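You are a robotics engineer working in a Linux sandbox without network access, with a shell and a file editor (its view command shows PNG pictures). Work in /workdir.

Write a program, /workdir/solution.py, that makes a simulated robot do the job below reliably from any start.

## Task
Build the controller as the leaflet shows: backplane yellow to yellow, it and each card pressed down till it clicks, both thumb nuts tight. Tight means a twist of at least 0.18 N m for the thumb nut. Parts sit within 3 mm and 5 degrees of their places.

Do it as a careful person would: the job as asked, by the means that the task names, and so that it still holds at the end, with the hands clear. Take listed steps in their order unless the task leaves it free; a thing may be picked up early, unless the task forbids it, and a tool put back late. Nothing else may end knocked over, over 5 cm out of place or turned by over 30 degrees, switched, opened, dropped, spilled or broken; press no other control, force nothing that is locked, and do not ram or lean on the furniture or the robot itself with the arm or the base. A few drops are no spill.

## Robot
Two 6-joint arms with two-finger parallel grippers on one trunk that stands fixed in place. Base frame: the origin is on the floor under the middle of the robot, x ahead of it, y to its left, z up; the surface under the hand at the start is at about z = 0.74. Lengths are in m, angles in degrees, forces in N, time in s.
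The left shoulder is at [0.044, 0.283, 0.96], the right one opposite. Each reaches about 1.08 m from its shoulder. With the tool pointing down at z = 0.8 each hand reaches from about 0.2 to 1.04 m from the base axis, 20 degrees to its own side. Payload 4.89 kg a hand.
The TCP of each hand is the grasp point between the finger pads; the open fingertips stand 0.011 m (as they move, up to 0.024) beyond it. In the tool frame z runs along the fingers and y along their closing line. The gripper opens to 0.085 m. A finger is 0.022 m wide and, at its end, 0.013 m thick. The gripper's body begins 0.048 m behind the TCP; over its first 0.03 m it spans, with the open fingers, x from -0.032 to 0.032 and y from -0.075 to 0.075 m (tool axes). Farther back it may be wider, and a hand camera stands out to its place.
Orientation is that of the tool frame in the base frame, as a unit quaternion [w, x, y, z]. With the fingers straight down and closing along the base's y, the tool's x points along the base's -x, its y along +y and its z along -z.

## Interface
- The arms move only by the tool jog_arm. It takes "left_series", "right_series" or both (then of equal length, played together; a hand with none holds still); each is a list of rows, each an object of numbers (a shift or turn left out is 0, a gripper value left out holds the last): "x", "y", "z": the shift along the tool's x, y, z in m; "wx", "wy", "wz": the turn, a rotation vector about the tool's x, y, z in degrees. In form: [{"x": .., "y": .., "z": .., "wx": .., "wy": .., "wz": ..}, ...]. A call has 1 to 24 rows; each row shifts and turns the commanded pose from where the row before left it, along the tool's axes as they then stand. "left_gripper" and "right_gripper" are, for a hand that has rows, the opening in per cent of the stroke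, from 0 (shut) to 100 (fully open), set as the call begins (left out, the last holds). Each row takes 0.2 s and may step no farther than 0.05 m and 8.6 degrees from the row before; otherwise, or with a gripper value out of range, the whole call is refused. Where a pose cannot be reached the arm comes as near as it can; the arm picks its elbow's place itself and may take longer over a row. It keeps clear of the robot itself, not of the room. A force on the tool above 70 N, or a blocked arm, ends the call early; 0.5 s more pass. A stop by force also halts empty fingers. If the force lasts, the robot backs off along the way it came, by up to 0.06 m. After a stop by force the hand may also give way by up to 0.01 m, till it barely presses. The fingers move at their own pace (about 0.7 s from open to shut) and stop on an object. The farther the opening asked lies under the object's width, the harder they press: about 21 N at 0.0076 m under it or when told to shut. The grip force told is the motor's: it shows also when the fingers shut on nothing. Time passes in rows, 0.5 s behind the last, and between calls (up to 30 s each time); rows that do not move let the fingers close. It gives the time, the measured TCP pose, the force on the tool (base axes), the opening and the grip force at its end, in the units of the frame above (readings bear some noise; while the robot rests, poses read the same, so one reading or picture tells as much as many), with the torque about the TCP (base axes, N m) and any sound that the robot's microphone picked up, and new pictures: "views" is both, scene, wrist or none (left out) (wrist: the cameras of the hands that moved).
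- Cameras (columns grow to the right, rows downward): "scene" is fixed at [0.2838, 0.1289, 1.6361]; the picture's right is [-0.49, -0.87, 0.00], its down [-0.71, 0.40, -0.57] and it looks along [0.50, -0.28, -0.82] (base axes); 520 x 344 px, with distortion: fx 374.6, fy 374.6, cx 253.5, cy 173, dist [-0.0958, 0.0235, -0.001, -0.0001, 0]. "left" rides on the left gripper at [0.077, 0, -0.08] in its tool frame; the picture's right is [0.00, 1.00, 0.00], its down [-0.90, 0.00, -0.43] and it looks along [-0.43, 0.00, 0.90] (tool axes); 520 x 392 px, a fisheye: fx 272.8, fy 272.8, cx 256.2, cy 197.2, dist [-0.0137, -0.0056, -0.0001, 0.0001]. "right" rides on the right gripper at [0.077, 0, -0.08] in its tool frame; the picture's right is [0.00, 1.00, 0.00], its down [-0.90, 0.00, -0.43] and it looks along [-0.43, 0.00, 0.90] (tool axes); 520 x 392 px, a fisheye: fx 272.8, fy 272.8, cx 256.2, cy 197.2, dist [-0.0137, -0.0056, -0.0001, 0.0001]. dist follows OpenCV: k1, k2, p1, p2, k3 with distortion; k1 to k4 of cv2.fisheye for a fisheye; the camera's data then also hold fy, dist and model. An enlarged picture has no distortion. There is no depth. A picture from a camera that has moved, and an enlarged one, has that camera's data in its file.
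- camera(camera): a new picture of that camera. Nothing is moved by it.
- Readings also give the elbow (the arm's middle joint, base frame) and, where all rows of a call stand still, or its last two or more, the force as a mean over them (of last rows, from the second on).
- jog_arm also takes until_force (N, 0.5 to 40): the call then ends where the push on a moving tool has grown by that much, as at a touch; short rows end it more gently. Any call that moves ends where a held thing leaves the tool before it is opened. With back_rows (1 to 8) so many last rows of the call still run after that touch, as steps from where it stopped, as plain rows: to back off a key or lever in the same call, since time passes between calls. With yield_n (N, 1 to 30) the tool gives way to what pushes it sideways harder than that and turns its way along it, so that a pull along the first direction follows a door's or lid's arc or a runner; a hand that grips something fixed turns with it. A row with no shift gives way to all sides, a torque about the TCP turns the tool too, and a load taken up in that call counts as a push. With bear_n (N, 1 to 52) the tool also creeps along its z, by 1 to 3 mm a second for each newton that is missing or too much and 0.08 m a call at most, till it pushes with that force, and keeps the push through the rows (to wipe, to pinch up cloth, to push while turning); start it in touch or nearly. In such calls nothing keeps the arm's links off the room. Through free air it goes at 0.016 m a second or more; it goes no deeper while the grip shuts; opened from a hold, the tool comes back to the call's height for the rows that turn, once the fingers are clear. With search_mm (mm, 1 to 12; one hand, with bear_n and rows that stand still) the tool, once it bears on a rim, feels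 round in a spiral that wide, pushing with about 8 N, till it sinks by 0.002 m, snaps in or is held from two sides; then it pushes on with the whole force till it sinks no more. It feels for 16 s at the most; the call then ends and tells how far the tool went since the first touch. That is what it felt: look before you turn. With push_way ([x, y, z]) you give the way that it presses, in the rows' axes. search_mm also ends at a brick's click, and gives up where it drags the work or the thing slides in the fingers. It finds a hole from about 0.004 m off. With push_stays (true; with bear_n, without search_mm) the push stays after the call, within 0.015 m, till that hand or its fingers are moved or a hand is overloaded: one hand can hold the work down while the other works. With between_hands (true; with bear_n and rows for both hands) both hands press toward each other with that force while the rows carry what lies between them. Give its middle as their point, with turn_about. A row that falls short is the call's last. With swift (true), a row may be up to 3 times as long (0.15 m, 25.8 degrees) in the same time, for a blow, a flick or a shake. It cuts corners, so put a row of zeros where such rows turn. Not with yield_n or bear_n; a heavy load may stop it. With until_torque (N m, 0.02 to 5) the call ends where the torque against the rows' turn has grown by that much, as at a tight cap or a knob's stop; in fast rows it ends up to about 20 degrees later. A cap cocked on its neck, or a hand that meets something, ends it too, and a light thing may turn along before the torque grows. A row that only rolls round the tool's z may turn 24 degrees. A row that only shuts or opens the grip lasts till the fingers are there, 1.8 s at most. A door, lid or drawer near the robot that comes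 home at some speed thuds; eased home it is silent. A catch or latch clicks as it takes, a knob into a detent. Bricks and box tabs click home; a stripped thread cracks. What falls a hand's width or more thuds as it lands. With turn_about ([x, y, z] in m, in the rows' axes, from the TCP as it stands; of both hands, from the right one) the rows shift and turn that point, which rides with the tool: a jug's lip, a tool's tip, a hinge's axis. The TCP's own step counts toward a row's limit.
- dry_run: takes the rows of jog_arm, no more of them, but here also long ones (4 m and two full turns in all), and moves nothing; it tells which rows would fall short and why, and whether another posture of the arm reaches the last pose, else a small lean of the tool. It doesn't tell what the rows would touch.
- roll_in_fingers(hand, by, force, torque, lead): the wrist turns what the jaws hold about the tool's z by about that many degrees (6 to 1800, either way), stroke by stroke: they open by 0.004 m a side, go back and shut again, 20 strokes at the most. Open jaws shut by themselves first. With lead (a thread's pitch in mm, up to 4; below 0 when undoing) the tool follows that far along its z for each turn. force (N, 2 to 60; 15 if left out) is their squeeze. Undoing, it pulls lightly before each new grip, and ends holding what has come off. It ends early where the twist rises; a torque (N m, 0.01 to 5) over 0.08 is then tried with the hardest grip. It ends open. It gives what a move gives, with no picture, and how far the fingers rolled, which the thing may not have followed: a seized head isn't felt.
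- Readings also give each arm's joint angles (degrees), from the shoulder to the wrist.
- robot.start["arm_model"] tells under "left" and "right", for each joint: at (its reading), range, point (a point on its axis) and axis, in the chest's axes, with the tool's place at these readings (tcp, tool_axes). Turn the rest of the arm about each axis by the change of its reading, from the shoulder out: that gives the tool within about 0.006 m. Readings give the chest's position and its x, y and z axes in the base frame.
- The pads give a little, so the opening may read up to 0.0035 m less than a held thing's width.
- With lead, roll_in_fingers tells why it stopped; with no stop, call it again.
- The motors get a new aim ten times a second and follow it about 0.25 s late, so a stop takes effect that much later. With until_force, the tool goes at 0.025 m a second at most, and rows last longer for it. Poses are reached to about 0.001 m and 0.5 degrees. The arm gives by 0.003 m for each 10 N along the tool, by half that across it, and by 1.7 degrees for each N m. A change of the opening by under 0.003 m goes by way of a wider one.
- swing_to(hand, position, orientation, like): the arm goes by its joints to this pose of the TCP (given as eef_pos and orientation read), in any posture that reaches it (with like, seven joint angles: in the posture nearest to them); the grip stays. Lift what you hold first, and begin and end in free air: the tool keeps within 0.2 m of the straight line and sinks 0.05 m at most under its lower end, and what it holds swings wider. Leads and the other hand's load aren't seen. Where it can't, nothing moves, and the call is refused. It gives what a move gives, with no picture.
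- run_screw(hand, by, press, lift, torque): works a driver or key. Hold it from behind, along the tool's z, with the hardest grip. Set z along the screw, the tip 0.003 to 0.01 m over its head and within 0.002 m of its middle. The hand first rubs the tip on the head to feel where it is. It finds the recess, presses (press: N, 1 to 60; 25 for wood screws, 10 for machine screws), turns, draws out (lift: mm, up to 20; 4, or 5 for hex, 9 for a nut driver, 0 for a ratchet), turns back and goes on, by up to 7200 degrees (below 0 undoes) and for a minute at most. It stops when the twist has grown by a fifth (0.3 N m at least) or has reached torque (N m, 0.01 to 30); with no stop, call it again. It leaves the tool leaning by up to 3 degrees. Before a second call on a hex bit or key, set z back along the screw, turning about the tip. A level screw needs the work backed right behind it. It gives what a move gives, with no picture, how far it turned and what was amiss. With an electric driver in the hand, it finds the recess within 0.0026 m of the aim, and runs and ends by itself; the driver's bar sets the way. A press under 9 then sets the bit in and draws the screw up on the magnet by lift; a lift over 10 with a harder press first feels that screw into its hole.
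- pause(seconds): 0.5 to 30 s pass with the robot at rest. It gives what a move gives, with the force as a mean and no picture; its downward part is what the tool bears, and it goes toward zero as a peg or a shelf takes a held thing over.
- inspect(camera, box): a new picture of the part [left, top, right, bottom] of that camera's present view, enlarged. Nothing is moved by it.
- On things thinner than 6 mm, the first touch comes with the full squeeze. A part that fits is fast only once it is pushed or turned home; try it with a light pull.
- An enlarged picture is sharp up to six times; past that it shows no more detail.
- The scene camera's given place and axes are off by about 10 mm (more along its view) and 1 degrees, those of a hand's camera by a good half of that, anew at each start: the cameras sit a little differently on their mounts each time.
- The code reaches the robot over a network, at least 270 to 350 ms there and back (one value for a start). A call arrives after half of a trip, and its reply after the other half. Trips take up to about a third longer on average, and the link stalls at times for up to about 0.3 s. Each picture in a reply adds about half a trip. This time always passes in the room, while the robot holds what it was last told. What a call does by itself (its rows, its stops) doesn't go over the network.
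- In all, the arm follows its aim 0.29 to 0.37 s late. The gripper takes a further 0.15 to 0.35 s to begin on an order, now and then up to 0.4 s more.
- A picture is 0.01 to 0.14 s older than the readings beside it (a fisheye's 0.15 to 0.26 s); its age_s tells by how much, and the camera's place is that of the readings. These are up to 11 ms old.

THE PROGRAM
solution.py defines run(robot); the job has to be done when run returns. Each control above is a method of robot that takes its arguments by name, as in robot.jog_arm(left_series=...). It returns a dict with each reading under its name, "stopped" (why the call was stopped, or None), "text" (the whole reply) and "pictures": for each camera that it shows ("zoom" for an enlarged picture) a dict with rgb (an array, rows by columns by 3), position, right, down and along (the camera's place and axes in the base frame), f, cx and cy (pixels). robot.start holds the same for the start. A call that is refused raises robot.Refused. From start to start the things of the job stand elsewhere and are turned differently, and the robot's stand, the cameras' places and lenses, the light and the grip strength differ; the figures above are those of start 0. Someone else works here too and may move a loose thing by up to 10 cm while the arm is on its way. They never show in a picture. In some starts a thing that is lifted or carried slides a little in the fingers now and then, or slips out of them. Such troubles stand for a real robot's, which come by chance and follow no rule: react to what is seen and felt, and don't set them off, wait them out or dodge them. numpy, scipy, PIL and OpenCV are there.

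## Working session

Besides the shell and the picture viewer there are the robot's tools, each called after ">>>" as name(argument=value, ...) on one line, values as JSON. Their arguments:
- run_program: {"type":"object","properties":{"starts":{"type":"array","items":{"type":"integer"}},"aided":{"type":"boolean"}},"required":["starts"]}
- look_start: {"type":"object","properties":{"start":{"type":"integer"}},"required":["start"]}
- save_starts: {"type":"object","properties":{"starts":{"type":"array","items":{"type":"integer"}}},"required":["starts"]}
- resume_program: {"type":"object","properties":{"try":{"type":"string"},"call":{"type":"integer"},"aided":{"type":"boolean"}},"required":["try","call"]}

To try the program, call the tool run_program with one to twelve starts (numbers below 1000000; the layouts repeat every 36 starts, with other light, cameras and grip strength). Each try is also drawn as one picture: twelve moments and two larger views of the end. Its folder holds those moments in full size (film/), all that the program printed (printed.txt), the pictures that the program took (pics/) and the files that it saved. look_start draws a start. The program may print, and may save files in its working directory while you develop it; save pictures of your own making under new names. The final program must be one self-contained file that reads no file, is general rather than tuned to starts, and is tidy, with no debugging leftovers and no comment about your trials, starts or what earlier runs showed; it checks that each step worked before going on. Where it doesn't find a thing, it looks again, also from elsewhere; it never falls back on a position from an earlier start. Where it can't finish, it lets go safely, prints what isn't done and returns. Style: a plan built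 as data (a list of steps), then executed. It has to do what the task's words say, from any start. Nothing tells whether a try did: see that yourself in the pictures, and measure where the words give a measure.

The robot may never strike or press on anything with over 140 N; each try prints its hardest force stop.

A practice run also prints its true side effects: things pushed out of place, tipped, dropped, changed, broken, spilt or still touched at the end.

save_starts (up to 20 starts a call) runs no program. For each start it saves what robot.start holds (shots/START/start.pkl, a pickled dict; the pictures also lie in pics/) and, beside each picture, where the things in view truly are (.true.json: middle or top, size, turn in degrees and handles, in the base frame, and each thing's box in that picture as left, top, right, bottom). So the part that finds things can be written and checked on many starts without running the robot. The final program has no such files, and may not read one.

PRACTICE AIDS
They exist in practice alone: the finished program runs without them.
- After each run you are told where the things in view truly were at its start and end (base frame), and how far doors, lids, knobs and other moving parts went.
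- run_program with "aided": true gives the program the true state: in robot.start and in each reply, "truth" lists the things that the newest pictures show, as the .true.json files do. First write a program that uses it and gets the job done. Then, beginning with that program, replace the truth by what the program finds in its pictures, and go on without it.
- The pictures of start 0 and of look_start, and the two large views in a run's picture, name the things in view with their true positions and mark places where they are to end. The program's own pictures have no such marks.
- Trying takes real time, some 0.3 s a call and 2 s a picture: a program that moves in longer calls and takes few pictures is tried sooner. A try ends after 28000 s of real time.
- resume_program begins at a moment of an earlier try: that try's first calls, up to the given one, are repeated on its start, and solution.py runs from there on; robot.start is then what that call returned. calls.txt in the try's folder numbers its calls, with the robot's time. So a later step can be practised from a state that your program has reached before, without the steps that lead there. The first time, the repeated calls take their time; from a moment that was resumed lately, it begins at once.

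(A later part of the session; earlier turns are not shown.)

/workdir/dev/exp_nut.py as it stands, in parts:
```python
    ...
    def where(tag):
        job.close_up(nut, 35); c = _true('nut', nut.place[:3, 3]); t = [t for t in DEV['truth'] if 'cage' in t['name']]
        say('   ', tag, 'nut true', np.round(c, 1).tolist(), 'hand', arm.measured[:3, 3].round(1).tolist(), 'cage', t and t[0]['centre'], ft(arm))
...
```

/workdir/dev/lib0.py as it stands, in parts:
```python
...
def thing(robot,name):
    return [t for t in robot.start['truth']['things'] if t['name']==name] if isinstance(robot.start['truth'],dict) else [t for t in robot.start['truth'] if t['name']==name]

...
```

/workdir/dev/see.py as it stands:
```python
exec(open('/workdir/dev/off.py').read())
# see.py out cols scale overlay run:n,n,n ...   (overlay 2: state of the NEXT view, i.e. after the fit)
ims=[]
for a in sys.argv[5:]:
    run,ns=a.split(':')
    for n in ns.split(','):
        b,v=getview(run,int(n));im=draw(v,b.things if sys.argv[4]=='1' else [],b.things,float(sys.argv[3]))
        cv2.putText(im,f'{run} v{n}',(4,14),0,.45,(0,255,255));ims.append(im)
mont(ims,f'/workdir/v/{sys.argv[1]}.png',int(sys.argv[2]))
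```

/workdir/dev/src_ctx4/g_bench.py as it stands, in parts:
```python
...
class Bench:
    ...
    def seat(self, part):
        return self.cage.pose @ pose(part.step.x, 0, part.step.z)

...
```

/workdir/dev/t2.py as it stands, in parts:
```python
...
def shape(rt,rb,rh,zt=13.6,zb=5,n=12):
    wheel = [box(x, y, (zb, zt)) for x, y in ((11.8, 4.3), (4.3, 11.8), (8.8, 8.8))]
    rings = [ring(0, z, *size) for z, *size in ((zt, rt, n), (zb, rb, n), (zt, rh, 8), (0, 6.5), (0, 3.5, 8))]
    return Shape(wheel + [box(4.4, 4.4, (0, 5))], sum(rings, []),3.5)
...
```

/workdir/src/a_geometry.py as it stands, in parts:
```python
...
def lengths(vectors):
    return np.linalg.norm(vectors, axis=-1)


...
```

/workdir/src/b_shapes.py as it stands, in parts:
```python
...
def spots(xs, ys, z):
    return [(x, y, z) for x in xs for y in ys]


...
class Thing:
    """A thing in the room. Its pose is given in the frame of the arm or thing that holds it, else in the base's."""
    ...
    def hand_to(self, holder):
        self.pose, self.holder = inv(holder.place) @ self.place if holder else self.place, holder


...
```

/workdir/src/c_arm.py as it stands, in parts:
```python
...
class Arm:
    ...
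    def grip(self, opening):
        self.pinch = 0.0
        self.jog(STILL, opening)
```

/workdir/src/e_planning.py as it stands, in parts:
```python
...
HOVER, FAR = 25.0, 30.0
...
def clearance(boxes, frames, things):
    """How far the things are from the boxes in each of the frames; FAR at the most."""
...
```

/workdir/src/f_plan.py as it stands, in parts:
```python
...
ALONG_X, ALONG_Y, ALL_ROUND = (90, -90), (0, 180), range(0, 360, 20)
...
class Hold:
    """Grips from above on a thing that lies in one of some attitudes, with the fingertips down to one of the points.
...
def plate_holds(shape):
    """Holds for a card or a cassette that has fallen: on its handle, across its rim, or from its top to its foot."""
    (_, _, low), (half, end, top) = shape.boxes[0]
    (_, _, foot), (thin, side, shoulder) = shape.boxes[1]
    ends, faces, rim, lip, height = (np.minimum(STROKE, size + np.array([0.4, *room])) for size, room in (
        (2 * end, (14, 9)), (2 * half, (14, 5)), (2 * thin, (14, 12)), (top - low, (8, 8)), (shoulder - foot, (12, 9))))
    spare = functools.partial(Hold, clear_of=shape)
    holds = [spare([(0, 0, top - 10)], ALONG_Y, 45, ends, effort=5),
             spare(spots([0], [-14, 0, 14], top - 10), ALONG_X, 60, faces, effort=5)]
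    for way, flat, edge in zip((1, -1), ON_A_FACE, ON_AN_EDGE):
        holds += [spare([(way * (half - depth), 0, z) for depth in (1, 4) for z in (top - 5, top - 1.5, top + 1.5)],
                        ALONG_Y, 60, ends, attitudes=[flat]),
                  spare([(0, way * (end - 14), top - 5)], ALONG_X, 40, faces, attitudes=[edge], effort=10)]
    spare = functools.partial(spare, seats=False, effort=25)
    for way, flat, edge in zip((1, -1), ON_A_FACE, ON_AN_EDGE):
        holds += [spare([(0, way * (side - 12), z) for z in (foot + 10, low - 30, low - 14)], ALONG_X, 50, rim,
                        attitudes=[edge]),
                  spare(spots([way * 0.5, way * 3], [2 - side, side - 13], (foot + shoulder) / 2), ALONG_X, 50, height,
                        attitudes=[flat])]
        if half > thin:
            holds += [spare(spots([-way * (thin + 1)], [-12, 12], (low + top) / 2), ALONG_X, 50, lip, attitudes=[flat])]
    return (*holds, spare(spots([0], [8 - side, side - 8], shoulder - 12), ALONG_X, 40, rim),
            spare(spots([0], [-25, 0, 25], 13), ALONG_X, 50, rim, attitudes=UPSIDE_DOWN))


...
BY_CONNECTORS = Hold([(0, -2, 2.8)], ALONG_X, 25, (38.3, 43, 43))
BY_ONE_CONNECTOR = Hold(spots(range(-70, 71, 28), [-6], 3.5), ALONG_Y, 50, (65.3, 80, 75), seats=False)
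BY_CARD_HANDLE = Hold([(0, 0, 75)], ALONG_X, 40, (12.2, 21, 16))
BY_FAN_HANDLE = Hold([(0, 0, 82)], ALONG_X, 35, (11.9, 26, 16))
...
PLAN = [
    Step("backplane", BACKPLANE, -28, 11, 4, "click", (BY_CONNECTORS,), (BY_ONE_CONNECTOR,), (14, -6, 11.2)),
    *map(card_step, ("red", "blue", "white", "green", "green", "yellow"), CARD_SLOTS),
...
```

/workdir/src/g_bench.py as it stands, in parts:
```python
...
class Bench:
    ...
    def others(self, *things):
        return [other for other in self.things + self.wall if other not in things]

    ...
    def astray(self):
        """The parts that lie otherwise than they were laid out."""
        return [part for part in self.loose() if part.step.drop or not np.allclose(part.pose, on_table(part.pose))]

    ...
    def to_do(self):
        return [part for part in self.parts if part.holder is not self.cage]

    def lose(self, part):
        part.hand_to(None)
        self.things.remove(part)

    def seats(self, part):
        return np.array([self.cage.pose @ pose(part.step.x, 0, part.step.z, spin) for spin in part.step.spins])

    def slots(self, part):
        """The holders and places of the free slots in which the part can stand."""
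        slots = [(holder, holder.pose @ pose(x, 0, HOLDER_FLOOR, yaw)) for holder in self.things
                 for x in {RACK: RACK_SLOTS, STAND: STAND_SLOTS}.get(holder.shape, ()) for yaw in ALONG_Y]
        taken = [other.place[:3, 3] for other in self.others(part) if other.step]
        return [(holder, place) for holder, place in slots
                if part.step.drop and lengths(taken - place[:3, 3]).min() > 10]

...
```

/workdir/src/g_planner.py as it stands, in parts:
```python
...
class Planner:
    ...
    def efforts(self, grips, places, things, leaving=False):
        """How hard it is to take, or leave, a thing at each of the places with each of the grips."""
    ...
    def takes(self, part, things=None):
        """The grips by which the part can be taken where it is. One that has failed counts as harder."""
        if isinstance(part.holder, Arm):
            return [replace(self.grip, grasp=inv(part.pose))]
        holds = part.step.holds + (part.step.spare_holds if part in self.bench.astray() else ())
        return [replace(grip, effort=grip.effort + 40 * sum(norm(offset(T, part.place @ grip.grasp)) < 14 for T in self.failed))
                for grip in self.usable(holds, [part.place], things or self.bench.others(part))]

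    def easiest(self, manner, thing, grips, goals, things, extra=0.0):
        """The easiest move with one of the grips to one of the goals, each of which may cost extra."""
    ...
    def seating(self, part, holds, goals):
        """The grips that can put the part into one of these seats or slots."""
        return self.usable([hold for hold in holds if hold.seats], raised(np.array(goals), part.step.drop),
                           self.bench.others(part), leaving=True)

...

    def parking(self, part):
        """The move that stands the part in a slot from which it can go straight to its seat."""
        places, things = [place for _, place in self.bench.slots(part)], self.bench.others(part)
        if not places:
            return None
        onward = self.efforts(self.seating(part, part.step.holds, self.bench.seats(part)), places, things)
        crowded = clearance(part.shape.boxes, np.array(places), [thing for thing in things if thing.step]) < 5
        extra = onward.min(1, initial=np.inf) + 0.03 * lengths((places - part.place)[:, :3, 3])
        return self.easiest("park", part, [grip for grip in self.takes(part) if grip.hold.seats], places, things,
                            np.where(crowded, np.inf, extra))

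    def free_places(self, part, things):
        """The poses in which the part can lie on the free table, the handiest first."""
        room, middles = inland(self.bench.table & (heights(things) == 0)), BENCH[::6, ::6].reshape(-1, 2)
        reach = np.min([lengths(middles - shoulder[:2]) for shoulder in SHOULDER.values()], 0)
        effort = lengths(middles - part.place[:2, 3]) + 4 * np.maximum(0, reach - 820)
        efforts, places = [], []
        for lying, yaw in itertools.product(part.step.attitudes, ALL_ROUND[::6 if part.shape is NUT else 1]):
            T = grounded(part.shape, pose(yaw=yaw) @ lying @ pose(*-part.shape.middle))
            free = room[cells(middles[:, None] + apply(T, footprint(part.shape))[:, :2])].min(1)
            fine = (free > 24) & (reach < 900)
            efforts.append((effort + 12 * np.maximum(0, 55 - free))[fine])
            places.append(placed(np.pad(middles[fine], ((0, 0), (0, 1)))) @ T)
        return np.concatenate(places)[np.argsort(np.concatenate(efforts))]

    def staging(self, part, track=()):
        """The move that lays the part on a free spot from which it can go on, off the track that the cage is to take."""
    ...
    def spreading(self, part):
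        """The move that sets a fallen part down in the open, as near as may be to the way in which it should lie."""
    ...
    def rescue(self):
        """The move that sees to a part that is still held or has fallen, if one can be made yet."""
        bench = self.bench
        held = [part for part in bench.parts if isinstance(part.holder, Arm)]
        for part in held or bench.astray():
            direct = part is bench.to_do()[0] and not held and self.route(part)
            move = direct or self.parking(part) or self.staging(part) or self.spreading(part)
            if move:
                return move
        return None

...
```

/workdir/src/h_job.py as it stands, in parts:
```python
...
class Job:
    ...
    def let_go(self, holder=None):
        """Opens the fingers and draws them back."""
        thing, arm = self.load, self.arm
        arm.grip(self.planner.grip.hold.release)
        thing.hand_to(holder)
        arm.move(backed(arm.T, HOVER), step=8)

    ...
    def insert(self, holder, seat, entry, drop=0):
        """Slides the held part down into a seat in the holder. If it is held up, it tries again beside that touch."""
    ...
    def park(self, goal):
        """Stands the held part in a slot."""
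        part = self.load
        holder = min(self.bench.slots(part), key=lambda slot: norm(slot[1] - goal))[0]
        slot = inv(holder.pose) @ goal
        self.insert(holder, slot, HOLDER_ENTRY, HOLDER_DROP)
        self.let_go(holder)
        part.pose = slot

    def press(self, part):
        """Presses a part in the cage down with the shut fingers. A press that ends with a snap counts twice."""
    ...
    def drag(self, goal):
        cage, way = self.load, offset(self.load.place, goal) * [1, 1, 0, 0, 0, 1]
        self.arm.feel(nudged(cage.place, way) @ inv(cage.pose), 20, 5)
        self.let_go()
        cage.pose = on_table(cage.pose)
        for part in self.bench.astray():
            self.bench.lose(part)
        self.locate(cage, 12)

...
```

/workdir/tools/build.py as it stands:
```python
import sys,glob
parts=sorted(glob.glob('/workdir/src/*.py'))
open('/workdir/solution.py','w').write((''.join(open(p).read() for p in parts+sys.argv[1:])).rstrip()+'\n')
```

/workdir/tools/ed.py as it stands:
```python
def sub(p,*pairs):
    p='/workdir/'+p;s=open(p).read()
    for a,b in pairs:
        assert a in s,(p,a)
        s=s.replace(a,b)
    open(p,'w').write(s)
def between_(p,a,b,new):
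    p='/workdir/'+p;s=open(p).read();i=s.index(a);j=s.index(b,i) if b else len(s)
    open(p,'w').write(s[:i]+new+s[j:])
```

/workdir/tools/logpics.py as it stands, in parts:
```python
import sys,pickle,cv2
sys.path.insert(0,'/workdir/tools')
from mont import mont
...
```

```bash
cd /workdir && cat dev/mkscenes.py dev/whyr.py dev/resc.sh; python3 dev/see.py out 4 0.9 1 033_start192:27,28,30,31 033_start205:109,110,111,113; ls runs/033_start192/state* runs/033_start205/state* | tr '\n' ' '
```

```text
"""collects fallen-part scenes into dev/scenes.pkl: name -> dict(state, table, wall, k)"""
exec(open('/workdir/dev/drops.py').read().split("if __name__")[0])
exec(open('/workdir/dev/plan_all.py').read().split("if __name__")[0].split('\n',1)[1])
import re
def dump(b,part):
    def h(t): return None if t.holder is None else b.things.index(t.holder)
    names={id(v):k for k,v in globals().items() if isinstance(v,Shape)}|{id(v):f"CARDS['{k}']" for k,v in CARDS.items()}
    things=[(t.name,names[id(t.shape)],t.pose.copy(),h(t),b.parts.index(t) if t in b.parts else None) for t in b.things]
    return dict(state=dict(things=things,arms={},side='left'),table=b.table,wall=[w.shape.boxes for w in b.wall],k=b.parts.index(part))
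S={}
for f in sorted(glob.glob('/workdir/dev/found*.*.pkl')):
    a=f.split('found')[1][:-4];s,n=a.split('.');b,V,part,at,t=scene(f'027_start{s}',n);m=prepared(int(s));b.table,b.wall=m.table,m.wall
    part.pose=pickle.load(open(f,'rb'))[0];b.things.append(part);b.straighten(part)
    if part in b.astray(): S[a]=dump(b,part)
for f in sorted(glob.glob('/workdir/runs/*/log.txt')):
    run=f.split('/')[-2]
    if int(run[:3])<29: continue
    for l in open(f):
        m=re.match(r'\[(\d+) \d+s v(\d+)\] +confirm (.*?) True .*?holder None (?:err \[(.*?)\])?',l)
        if not m or m.group(4) and norm(np.array(m.group(4).split(),float))>4: continue
        try: b,arms=getstate(run,int(m.group(1)))
        except FileNotFoundError: continue
        b.wall=prepared(int(run.split('start')[1])%36).wall
        part=b.things[-1]
        if part in b.astray(): S[f"{run[1:3]}/{run.split('start')[1]}v{m.group(2)}"]=dump(b,part)
pickle.dump(S,open('/workdir/dev/scenes.pkl','wb'));print(len(S),list(S))
exec(open('/workdir/dev/resc.py').read().rsplit("if __name__",1)[0])
def stages(part,things,holds):
    for k,hold in enumerate(holds):
        for side in SIDES if hold.grips else ():
            T=part.place@np.array([g.grasp for g in hold.grips if g.side==side]);ok=strain(side,T,0)<np.inf;c=[ok.sum()]
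            f,h=finger_boxes(hold.width,hold.opening),hand_boxes(hold.opening);solid=things+[BENCH_TOP]
            ok&=(strain(side,backed(T,HOVER),0)<np.inf)&(strain(side,raised(T,hold.rise),0)<np.inf);c+=[ok.sum()]
            ok&=clearance(f,T,[BENCH_TOP])>.4;c+=[ok.sum()]
            if not ok.any(): continue
            cf,ch,cw=clearance(f,T,things),clearance(h,T,solid),clearance(JOINT[None],placed(wrist_points(side,T)),solid).min(1)
            m=np.minimum(cf-1,np.minimum(ch-3,cw-8));i=np.where(ok,m,-99).argmax()
            who=lambda b:min(solid,key=lambda t:clearance(b,T[i],[t])).name
            if m[i]>-7: print('   hold',k,side,'w',round(hold.width),[int(x) for x in c],f'best finger {cf[i]:.1f} ({who(f)}) hand {ch[i]:.1f} ({who(h)}) wrist {cw[i]:.1f} lean {180-tilt_of(T[i]):.0f}')
def plan_view(b,part,tag):
    im=np.full((400,400,3),255,'uint8');c=apply(part.place,part.shape.middle)
    for t in b.things+b.wall:
        for bx in t.shape.boxes:
            P=apply(t.place,corners(bx));u=np.c_[200-(P[:,1]-c[1])*1.1,200-(P[:,0]-c[0])*1.1].astype(np.int32);z=min(1,(P[:,2].max()-740)/110)
            cv2.polylines(im,[cv2.convexHull(u)],True,(0,0,255) if t is part else (int(255*z),int(180*(1-z)),0),1)
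    cv2.putText(im,tag+' '+str(c.round()),(4,14),0,.5,(0,0,0));return im
ims=[]
for a in sys.argv[1].split(','):
    b,part=load_scene(a);p=Planner(b)
    print(a,part.name,'takes',len(p.takes(part)),'handle at',apply(part.place,(0,0,80)).round(),'foot',part.place[:3,3].round())
    stages(part,b.others(part),part.step.holds+part.step.spare_holds);ims.append(plan_view(b,part,a))
mont(ims,'/workdir/v/a.png',3)
cd /workdir; export OMP_NUM_THREADS=1
timeout 560 python3 dev/resc.py 0 2 $1 > /tmp/r0.txt 2>&1 & timeout 560 python3 dev/resc.py 1 2 $1 > /tmp/r1.txt 2>&1; wait; sort -V /tmp/r0.txt /tmp/r1.txt
runs/033_start192/state014.pkl runs/033_start192/state050.pkl runs/033_start192/state065.pkl runs/033_start192/state101.pkl runs/033_start205/state014.pkl runs/033_start205/state051.pkl runs/033_start205/state085.pkl runs/033_start205/state119.pkl runs/033_start205/state153.pkl runs/033_start205/state191.pkl runs/033_start205/state222.pkl runs/033_start205/state247.pkl runs/033_start205/state274.pkl runs/033_start205/state312.pkl runs/033_start205/state345.pkl runs/033_start205/state362.pkl runs/033_start205/state385.pkl runs/033_start205/state420.pkl 
```

View /workdir/v/out.png

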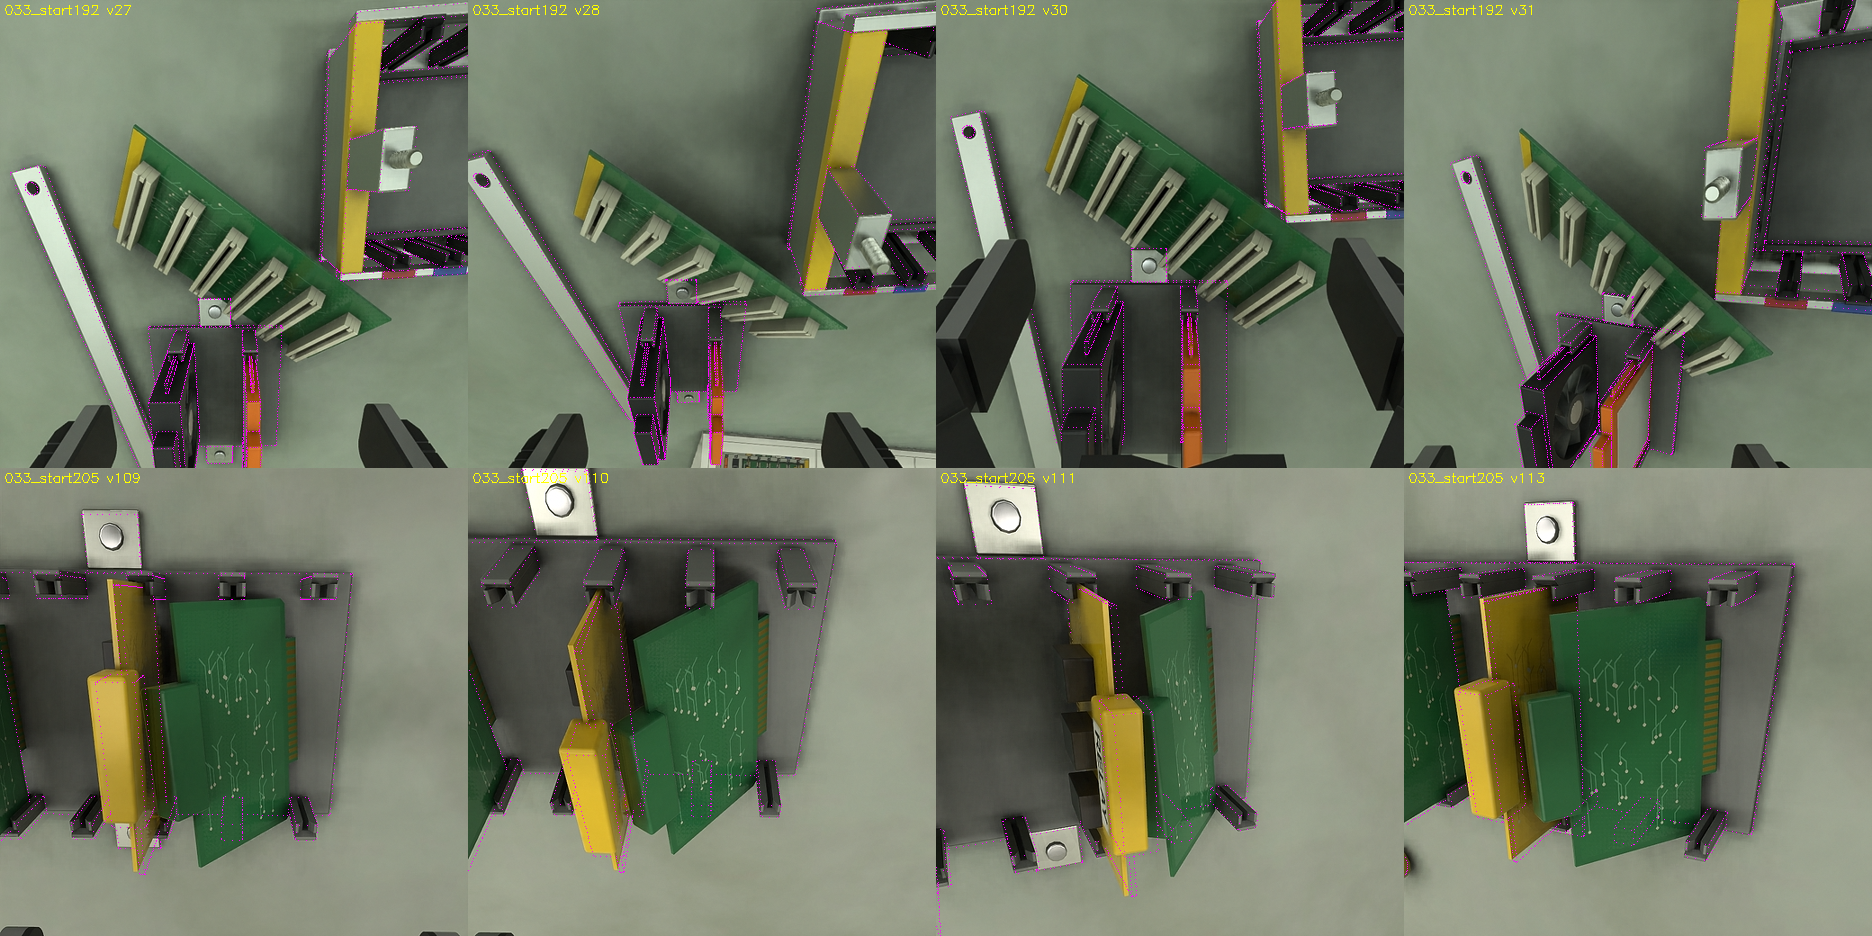

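```bash
cd /workdir && export OMP_NUM_THREADS=1; time python3 dev/mkscenes.py 2>&1 | tail -2 | cut -c1-2500; python3 dev/whyr.py 33/192v31,33/205v113,0.3,1.1,1.2,6.1,9.3,7.3; cat dev/resc.py
```

```text
127 ['0.0', '0.3', '0.4', '1.0', '1.1', '1.2', '11.0', '11.1', '11.2', '3.0', '3.1', '5.0', '5.1', '5.2', '5.3', '6.0', '6.1', '6.2', '7.2', '7.3', '9.0', '9.1', '9.2', '9.3', '9.4', '29/15v17', '29/15v28', '29/15v47', '29/15v58', '29/15v69', '29/17v77', '29/19v50', '29/22v43', '29/22v68', '29/24v78', '29/25v80', '29/25v98', '29/25v109', '29/25v120', '29/25v131', '29/25v142', '29/25v153', '29/26v55', '29/26v66', '29/26v81', '29/27v29', '29/27v40', '29/27v51', '29/27v62', '29/27v82', '29/27v93', '29/27v104', '29/27v115', '29/27v126', '29/27v137', '29/29v17', '29/29v91', '29/29v104', '29/29v118', '29/29v131', '29/29v142', '29/31v22', '29/31v49', '29/31v62', '29/31v75', '29/31v86', '29/31v99', '29/31v113', '29/32v38', '29/32v51', '29/32v64', '29/32v78', '29/33v59', '29/33v72', '29/33v83', '29/33v95', '30/157v35', '30/169v59', '30/176v19', '30/179v46', '32/184v59', '32/184v79', '32/188v29', '32/189v49', '32/190v104', '33/192v31', '33/193v17', '33/194v59', '33/194v70', '33/194v112', '33/195v22', '33/195v35', '33/195v65', '33/195v76', '33/195v94', '33/195v107', '33/195v119', '33/195v133', '33/196v67', '33/196v85', '33/197v17', '33/197v30', '33/197v90', '33/197v107', '33/200v31', '33/200v42', '33/200v95', '33/200v123', '33/200v135', '33/201v34', '33/201v45', '33/201v56', '33/201v92', '33/201v103', '33/201v117', '33/201v128', '33/201v139', '33/202v60', '33/204v37', '33/204v51', '33/204v69', '33/205v17', '33/205v28', '33/205v39', '33/205v85', '33/205v96', '33/205v113']
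33/192v31 backplane takes 0 handle at [ 893. -494.  831.] foot [ 853. -461.  771.]
   hold 0 right w 38 [6, 4, 4] best finger 13.1 (air filter) hand 1.3 (air filter) wrist 30.0 lean 16
33/205v113 green card takes 0 handle at [746. 180. 807.] foot [744. 232. 746.]
   hold 3 right w 48 [36, 24, 24] best finger -1.2 (yellow card) hand 8.0 (yellow card) wrist 30.0 lean 6
   hold 3 left w 48 [158, 158, 158] best finger 0.2 (yellow card) hand 9.8 (yellow card) wrist 30.0 lean 2
   hold 8 left w 65 [130, 122, 12] best finger -4.7 (card rack) hand 8.8 (table) wrist 30.0 lean 50
   hold 9 left w 17 [66, 64, 64] best finger -2.7 (yellow card) hand 17.2 (card rack) wrist 30.0 lean 50
0.3 fan cassette takes 0 handle at [ 719. -114.  767.] foot [ 675. -168.  806.]
1.1 yellow card takes 0 handle at [ 756. -250.  767.] foot [ 805. -192.  794.]
   hold 9 right w 17 [72, 72, 72] best finger -3.5 (cage) hand -3.3 (cage) wrist 30.0 lean 20
1.2 blue card takes 0 handle at [781. 190. 766.] foot [787. 110. 765.]
   hold 11 right w 65 [42, 38, 38] best finger -5.2 (green card) hand 0.3 (green card) wrist 30.0 lean 3
   hold 11 left w 65 [98, 94, 94] best finger -5.2 (green card) hand 0.3 (green card) wrist 30.0 lean 3
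6.1 blue card takes 0 handle at [753. -64. 780.] foot [ 754. -139.  752.]
9.3 fan cassette takes 0 handle at [ 945. -415.  749.] foot [ 935. -494.  756.]
7.3 fan cassette takes 36 handle at [ 924. -153.  832.] foot [ 901. -157.  756.]
   hold 1 right w 47 [6, 5, 5] best finger 19.6 (cage) hand 24.3 (cage) wrist 30.0 lean 13
   hold 3 right w 47 [37, 37, 37] best finger 27.0 (cage) hand 30.0 (cage) wrist 30.0 lean 43
   hold 7 left w 18 [12, 12, 12] best finger 0.4 (cage) hand 16.1 (cage) wrist 30.0 lean 56
"""resc.py i n [names]: plays the planner on the fallen-part scenes"""
exec(open('/workdir/dev/plan_all.py').read().split("if __name__")[0])
S=pickle.load(open('/workdir/dev/scenes.pkl','rb'))
def canon(T): return T@pose(yaw=-np.degrees(np.arctan2(*T[2,:2])))
def load_scene(a):
    d=S[a];st=dict(d['state']);st['arms']={s:(PARK[s],MOUNT,None,85) for s in SIDES};b,arms,_=restore(st)
    b.table=d['table'];b.wall=[Thing('wall',Shape(list(w),spacing=400),pose(z=TABLE)) for w in d['wall']]
    part=b.parts[d['k']]
    if part.shape is NUT: part.pose=canon(part.pose)
    return b,part
def settle(part,goal,rng):
    T=nudged(goal,np.r_[rng.normal(0,2,2),0,0,0,rng.normal(0,2)])
    if part.step.drop:   # rests on two of its boxes
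        T=T@turn(y=90)@turn(y=-90) ;best=None
        if abs(tilt_of(T)-90)>25: 
            up=T[:3,0]*np.sign(T[2,0] or 1);T=nudged(T@pose(*part.shape.middle),np.r_[0,0,0,rotation_between(up,(0,0,1))])@pose(*-part.shape.middle)
        T=min((grounded(part.shape,turned(part.shape,T,y=a)) for a in np.arange(-25,25,.5)),key=lambda T:apply(T,(0,0,50))[2])
    else:
        up=max((s*T[:3,k] for k in range(3) for s in (1,-1)),key=lambda v:v[2])
        if part.shape is NUT: T=canon(T);up=T[:3,2] if tilt_of(T)<72 else -T[:3,2] if tilt_of(T)>108 else T[:3,1]
        T=nudged(T,np.r_[0,0,0,rotation_between(up,(0,0,1))])
    return grounded(part.shape,canon(T) if part.shape is NUT else T)
def play(a,steps=5):
    b,part=load_scene(a);p=Planner(b);out=[];t0=time.time();rng=np.random.default_rng(1);tilt=tilt_of(part.pose);n=len(p.takes(part))
    for k in range(steps):
        if part not in b.astray(): out.append('OK');break
        m=p.rescue()
        if not m: out.append('NONE');break
        t=m.thing
        out.append(f"{m.manner}{'' if t is part else '-'+t.name.split()[0]} {desc(m)}>{180-tilt_of(m.goal@m.grip.grasp):.0f} w{m.grip.hold.width:.0f} e{m.grip.effort:.0f}")
        t.holder=None;t.pose=m.goal.copy() if m.manner in('park','install') else settle(t,m.goal,rng)
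        if t.step: b.straighten(t)
    else: out.append('LOOP' if part in b.astray() else 'OK')
    print(a,part.name.split()[0],f't{tilt:.0f} n{n} {time.time()-t0:.0f}s',' | '.join(out),flush=True)
if __name__=='__main__':
    names=sys.argv[3].split(',') if len(sys.argv)>3 else list(S)
    for a in names[int(sys.argv[1])::int(sys.argv[2])]: play(a)
real	0m13.409s
user	0m12.318s
sys	0m0.321s
```

View /workdir/v/a.png

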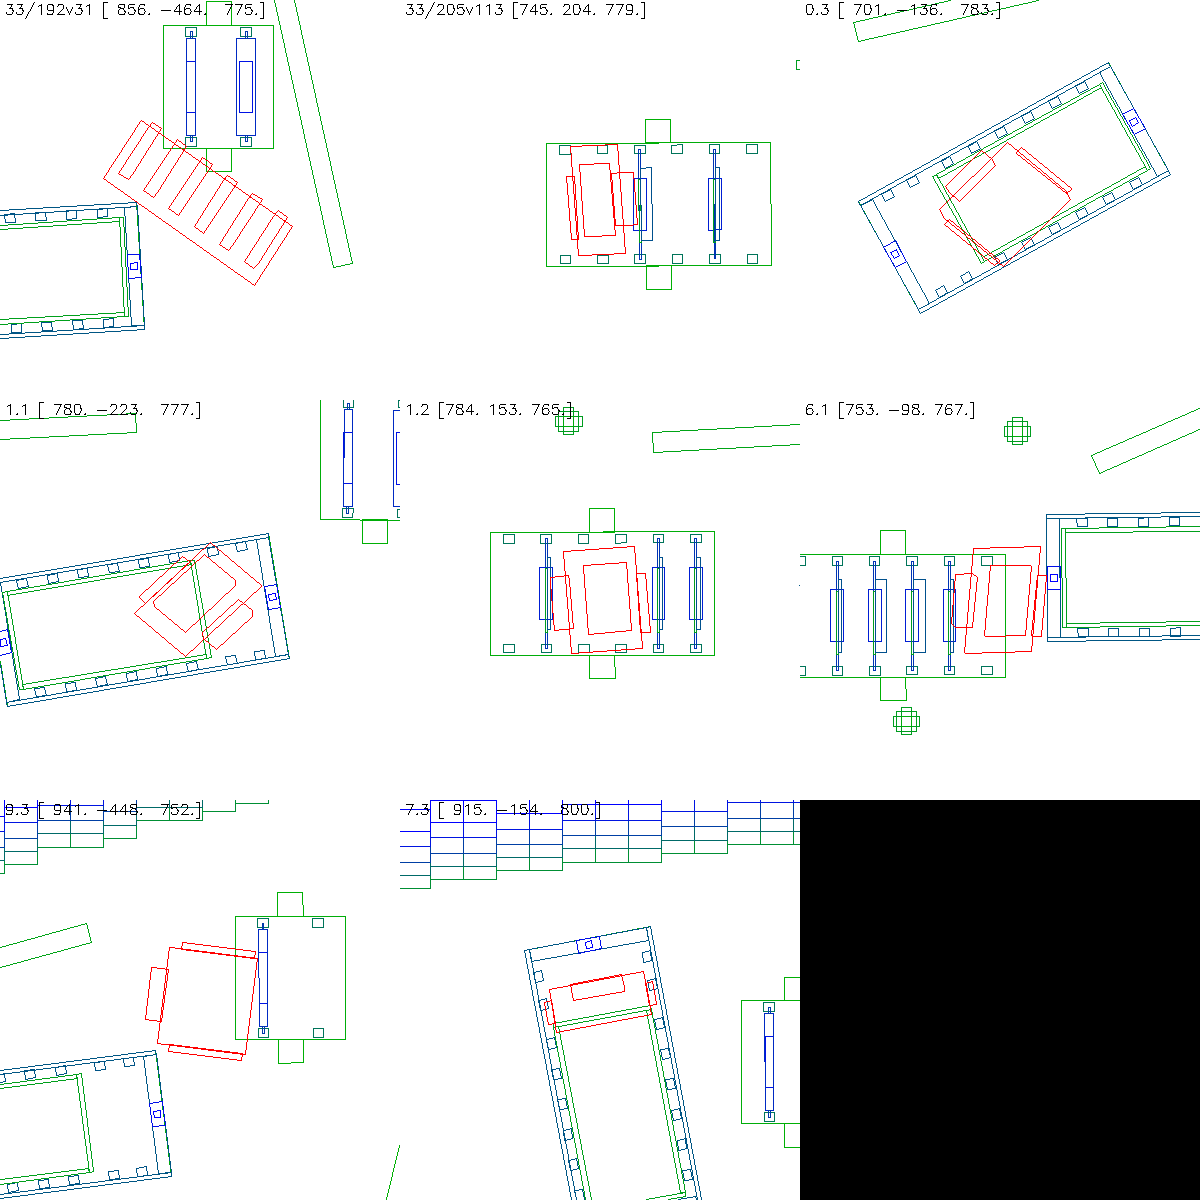

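```bash
cd /workdir && cat > /tmp/e3.py <<'EOF'
import sys; sys.path.insert(0,'/workdir/tools')
from ed import *
sub('src/f_plan.py',
('''        holds += [spare([(way * (half - depth), 0, z) for depth in (1, 4) for z in (top - 5, top - 1.5, top + 1.5)],
''','''        holds += [spare([(way * (half - depth), 0, top - back) for depth in (1, 4) for back in (10, 5, 1.5, -1.5)],
'''),
('''BY_ONE_CONNECTOR = Hold(spots(range(-70, 71, 28), [-6], 3.5), ALONG_Y, 50, (65.3, 80, 75), seats=False)
''','''BY_ANY_CONNECTOR = (Hold(spots(range(-70, 71, 28), [-6], 3.5), ALONG_Y, 50, (65.3, 80, 75), seats=False),
                    Hold(spots(range(-56, 57, 28), [-20, 8], 3.5), ALONG_X, 60, (38.3, 43, 43), seats=False, effort=15))
'''),
('(BY_ONE_CONNECTOR,)','BY_ANY_CONNECTOR'))
sub('src/g_planner.py',
('''    def parking(self, part):
        """The move that stands the part in a slot from which it can go straight to its seat."""
        places, things = [place for _, place in self.bench.slots(part)], self.bench.others(part)
        if not places:
            return None
        onward = self.efforts(self.seating(part, part.step.holds, self.bench.seats(part)), places, things)
        crowded = clearance(part.shape.boxes, np.array(places), [thing for thing in things if thing.step]) < 5
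''','''    def parking(self, part, away_from=()):
        """The move that stands the part in a slot from which it can go straight to its seat."""
        places, things = np.array([place for _, place in self.bench.slots(part)]), self.bench.others(part)
        if not len(places):
            return None
        onward = self.efforts(self.seating(part, part.step.holds, self.bench.seats(part)), places, things)
        crowded = ((clearance(part.shape.boxes, places, [thing for thing in things if thing.step]) < 5)
                   | (clearance(part.shape.boxes, places, away_from) < FAR))
'''),
('''    def free_places(self, part, things):
''','''    def clearing(self, part):
        """The move that takes a neighbour to another slot, so that the fallen part can be gripped."""
        bench = self.bench
        for other in bench.to_do() if not self.takes(part) else ():
            move = other.holder and self.takes(part, bench.others(part, other)) and self.parking(other, [part])
            if move:
                return move
        return None

    def free_places(self, part, things):
'''),
('''or self.staging(part) or self.spreading(part)
''','''or self.staging(part) or self.spreading(part) or self.clearing(part)
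'''))
sub('src/h_job.py',
('''        self.let_go(holder)
        part.pose = slot
''','''        self.let_go(holder)
        part.pose = slot
        self.bench.lose(*self.bench.astray())
'''),
('''        for part in self.bench.astray():
            self.bench.lose(part)
''','''        self.bench.lose(*self.bench.astray())
'''))
sub('src/g_bench.py',
('''    def lose(self, part):
        part.hand_to(None)
        self.things.remove(part)
''','''    def lose(self, *parts):
        """Marks the parts as ones that have to be looked for."""
        for part in parts:
            part.hand_to(None)
            self.things.remove(part)
'''))
EOF
python3 /tmp/e3.py; bash dev/resc.sh 33/192v31,33/205v113,0.3,1.1,1.2,6.1,9.3,7.3,33/201v117,33/201v128,33/205v17; grep -E "==|Trouble|confirm|grip|touch" runs/033_start201/log.txt | sed -n '/v10[3-9]\]/,$p' | cut -c1-190
```

```text
0.3 fan t120 n0 4s NONE
1.1 yellow t110 n0 4s NONE
1.2 blue t90 n0 14s park-green l>0 w12 e0 | park-green l>0 w12 e0 | park-green l>0 w12 e0 | park-green l>0 w12 e0 | park-green l>0 w12 e0 | LOOP
6.1 blue t69 n0 4s park-green l>0 w12 e5 | park l18>60 w48 e15 | OK
7.3 fan t17 n36 14s lay r33>40 w47 e17 | lay l>0 w47 e0 | lay l>0 w47 e0 | lay l>0 w47 e0 | lay l>0 w47 e0 | LOOP
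9.3 fan t95 n0 2s NONE
33/192v31 backplane t41 n98 1s lay r11>30 w38 e21 | OK
33/201v117 green t91 n7 5s lay r8>5 w65 e29 | install r36>50 w48 e19 | OK
33/201v128 green t91 n16 5s lay r7>5 w65 e29 | install r58>30 w48 e30 | OK
33/205v17 retaining t82 n18 13s lay r17>61 w10 e9 | OK
33/205v113 green t40 n0 6s park-yellow l>0 w12 e7 | install r10>30 w48 e11 | OK
[375 1085s v103]   confirm green card True [ 788. -569.  746.] yaw -57 tilt 89 holder None err [-1.   0.7  1. ] yaw 63.0 tilt 89 8s
[375 1085s v103] == install green card right lean 59 w 48 from [ 788. -569.  746.] yaw -57 tilt 89 to [ 770. -229.  755.] yaw -83 tilt 0 (1s) rescue
[382 1115s v104]   grip 0 Ft [-0.4 -0.5  0.6] M [-2.   1.1 -3.4] w 48.1
[391 1139s v105]   grip 56 Ft [-0.1 -1.  -0.9] M [-2.3  0.8  0.2] w 56.8
[396 1149s v105]   touch 7.7 short F [ 0.9 -0.5 -0.3]
[397 1151s v105] == install green card right lean 0 w 12 from [790.  -2. 745.] yaw -90 tilt 0 to [ 773. -258.  754.] yaw -83 tilt 0 (0s)
[406 1171s v107]   grip 0 Ft [ 0.2 -0.4  0.1] M [0. 1. 1.] w 12.0
[408 1176s v107] >> Trouble: the part slipped out of the fingers.
[409 1179s v107]   grip 16 Ft [ 0.  -0.1  0.6] M [2.  0.1 1. ] w 16.0
[430 1241s v117]   confirm green card True [861. -84. 753.] yaw -170 tilt 91 holder None err [-1.3  0.4  0.2] yaw 4.9 tilt 90 9s
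[430 1241s v117] == lay green card right lean 8 w 65 from [861. -84. 753.] yaw -170 tilt 91 to [ 790. -569.  746.] yaw 60 tilt 90 (8s) rescue
[436 1274s v118]   grip 0 Ft [-0.3 -0.2 -3.9] M [ 2.2 -1.8 -0.3] w 0.1
[437 1277s v118]   grip 76 Ft [ 0.3 -0.3  0.6] M [ 1.3 -0.9  1.8] w 77.0
[438 1278s v118] >> Trouble: the fingers missed the green card.
[459 1342s v128]   confirm green card True [850. -74. 752.] yaw 22 tilt 91 holder None err [-1.2  0.2 -0.5] yaw 3.8 tilt 90 7s
[459 1342s v128] == lay green card right lean 7 w 65 from [850. -74. 752.] yaw 22 tilt 91 to [ 790. -569.  746.] yaw -120 tilt 90 (5s) rescue
[465 1371s v129]   grip 0 Ft [-1.7 -0.6 -5.4] M [  1.1 -13.3  -0.4] w 0.0
[466 1374s v129]   grip 76 Ft [-0.4 -0.3  0.3] M [-3.8  1.9  0.4] w 76.4
[467 1376s v129] >> Trouble: the fingers missed the green card.
[488 1439s v139]   confirm green card True [835. -64. 751.] yaw 23 tilt 89 holder None err [-1.8  1.  -0.3] yaw -2.6 tilt 90 4s
[488 1439s v139] == lay green card right lean 2 w 17 from [835. -64. 751.] yaw 23 tilt 89 to [ 790. -569.  746.] yaw -120 tilt 90 (4s) rescue
[494 1464s v140]   grip 0 Ft [-0.  -0.7 -0.8] M [-1.4 -1.8 -0.9] w 18.3
[500 1480s v140]   touch 8.7 short F [0.2 0.  1. ]
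[501 1482s v140]   grip 25 Ft [ 0.2 -0.2 -0.5] M [-1.1 -1.2 -4.3] w 25.2
```

```bash
cd /workdir && cat > /tmp/e4.py <<'EOF'
import sys; sys.path.insert(0,'/workdir/tools')
from ed import *
between_('src/g_planner.py','    def parking(self','    def free_places(','''    def parking(self, part, suits=lambda place: True):
        """The move that stands the part in a slot from which it can go straight to its seat."""
        places, things = [place for _, place in self.bench.slots(part) if suits(place)], self.bench.others(part)
        if not places:
            return None
        onward = self.efforts(self.seating(part, part.step.holds, self.bench.seats(part)), places, things)
        crowded = clearance(part.shape.boxes, np.array(places), [thing for thing in things if thing.step]) < 5
        extra = onward.min(1, initial=np.inf) + 0.03 * lengths((places - part.place)[:, :3, 3])
        return self.easiest("park", part, [grip for grip in self.takes(part) if grip.hold.seats], places, things,
                            np.where(crowded, np.inf, extra))

    def clearing(self, part):
        """The move that takes a neighbour to another slot, so that the fallen part can be gripped."""
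        for other in self.bench.to_do() if not self.takes(part) else ():
            rest = self.bench.others(part, other)
            move = other.holder and self.takes(part, rest) and self.parking(
                other, lambda place: self.takes(part, rest + [Thing(other.name, other.shape, place)]))
            if move:
                return move
        return None

''')
EOF
python3 /tmp/e4.py; bash dev/resc.sh 1.2,6.1,33/205v113; python3 tools/build.py dev/hook.py
```

```text
1.2 blue t90 n0 10s park-green l>0 w12 e5 | lay l3>25 w65 e55 | park l56>30 w48 e28 | OK
6.1 blue t69 n0 5s park-green l>0 w12 e5 | park l18>60 w48 e15 | OK
33/205v113 green t40 n0 7s park-yellow l>0 w12 e7 | install r10>30 w48 e11 | OK
```

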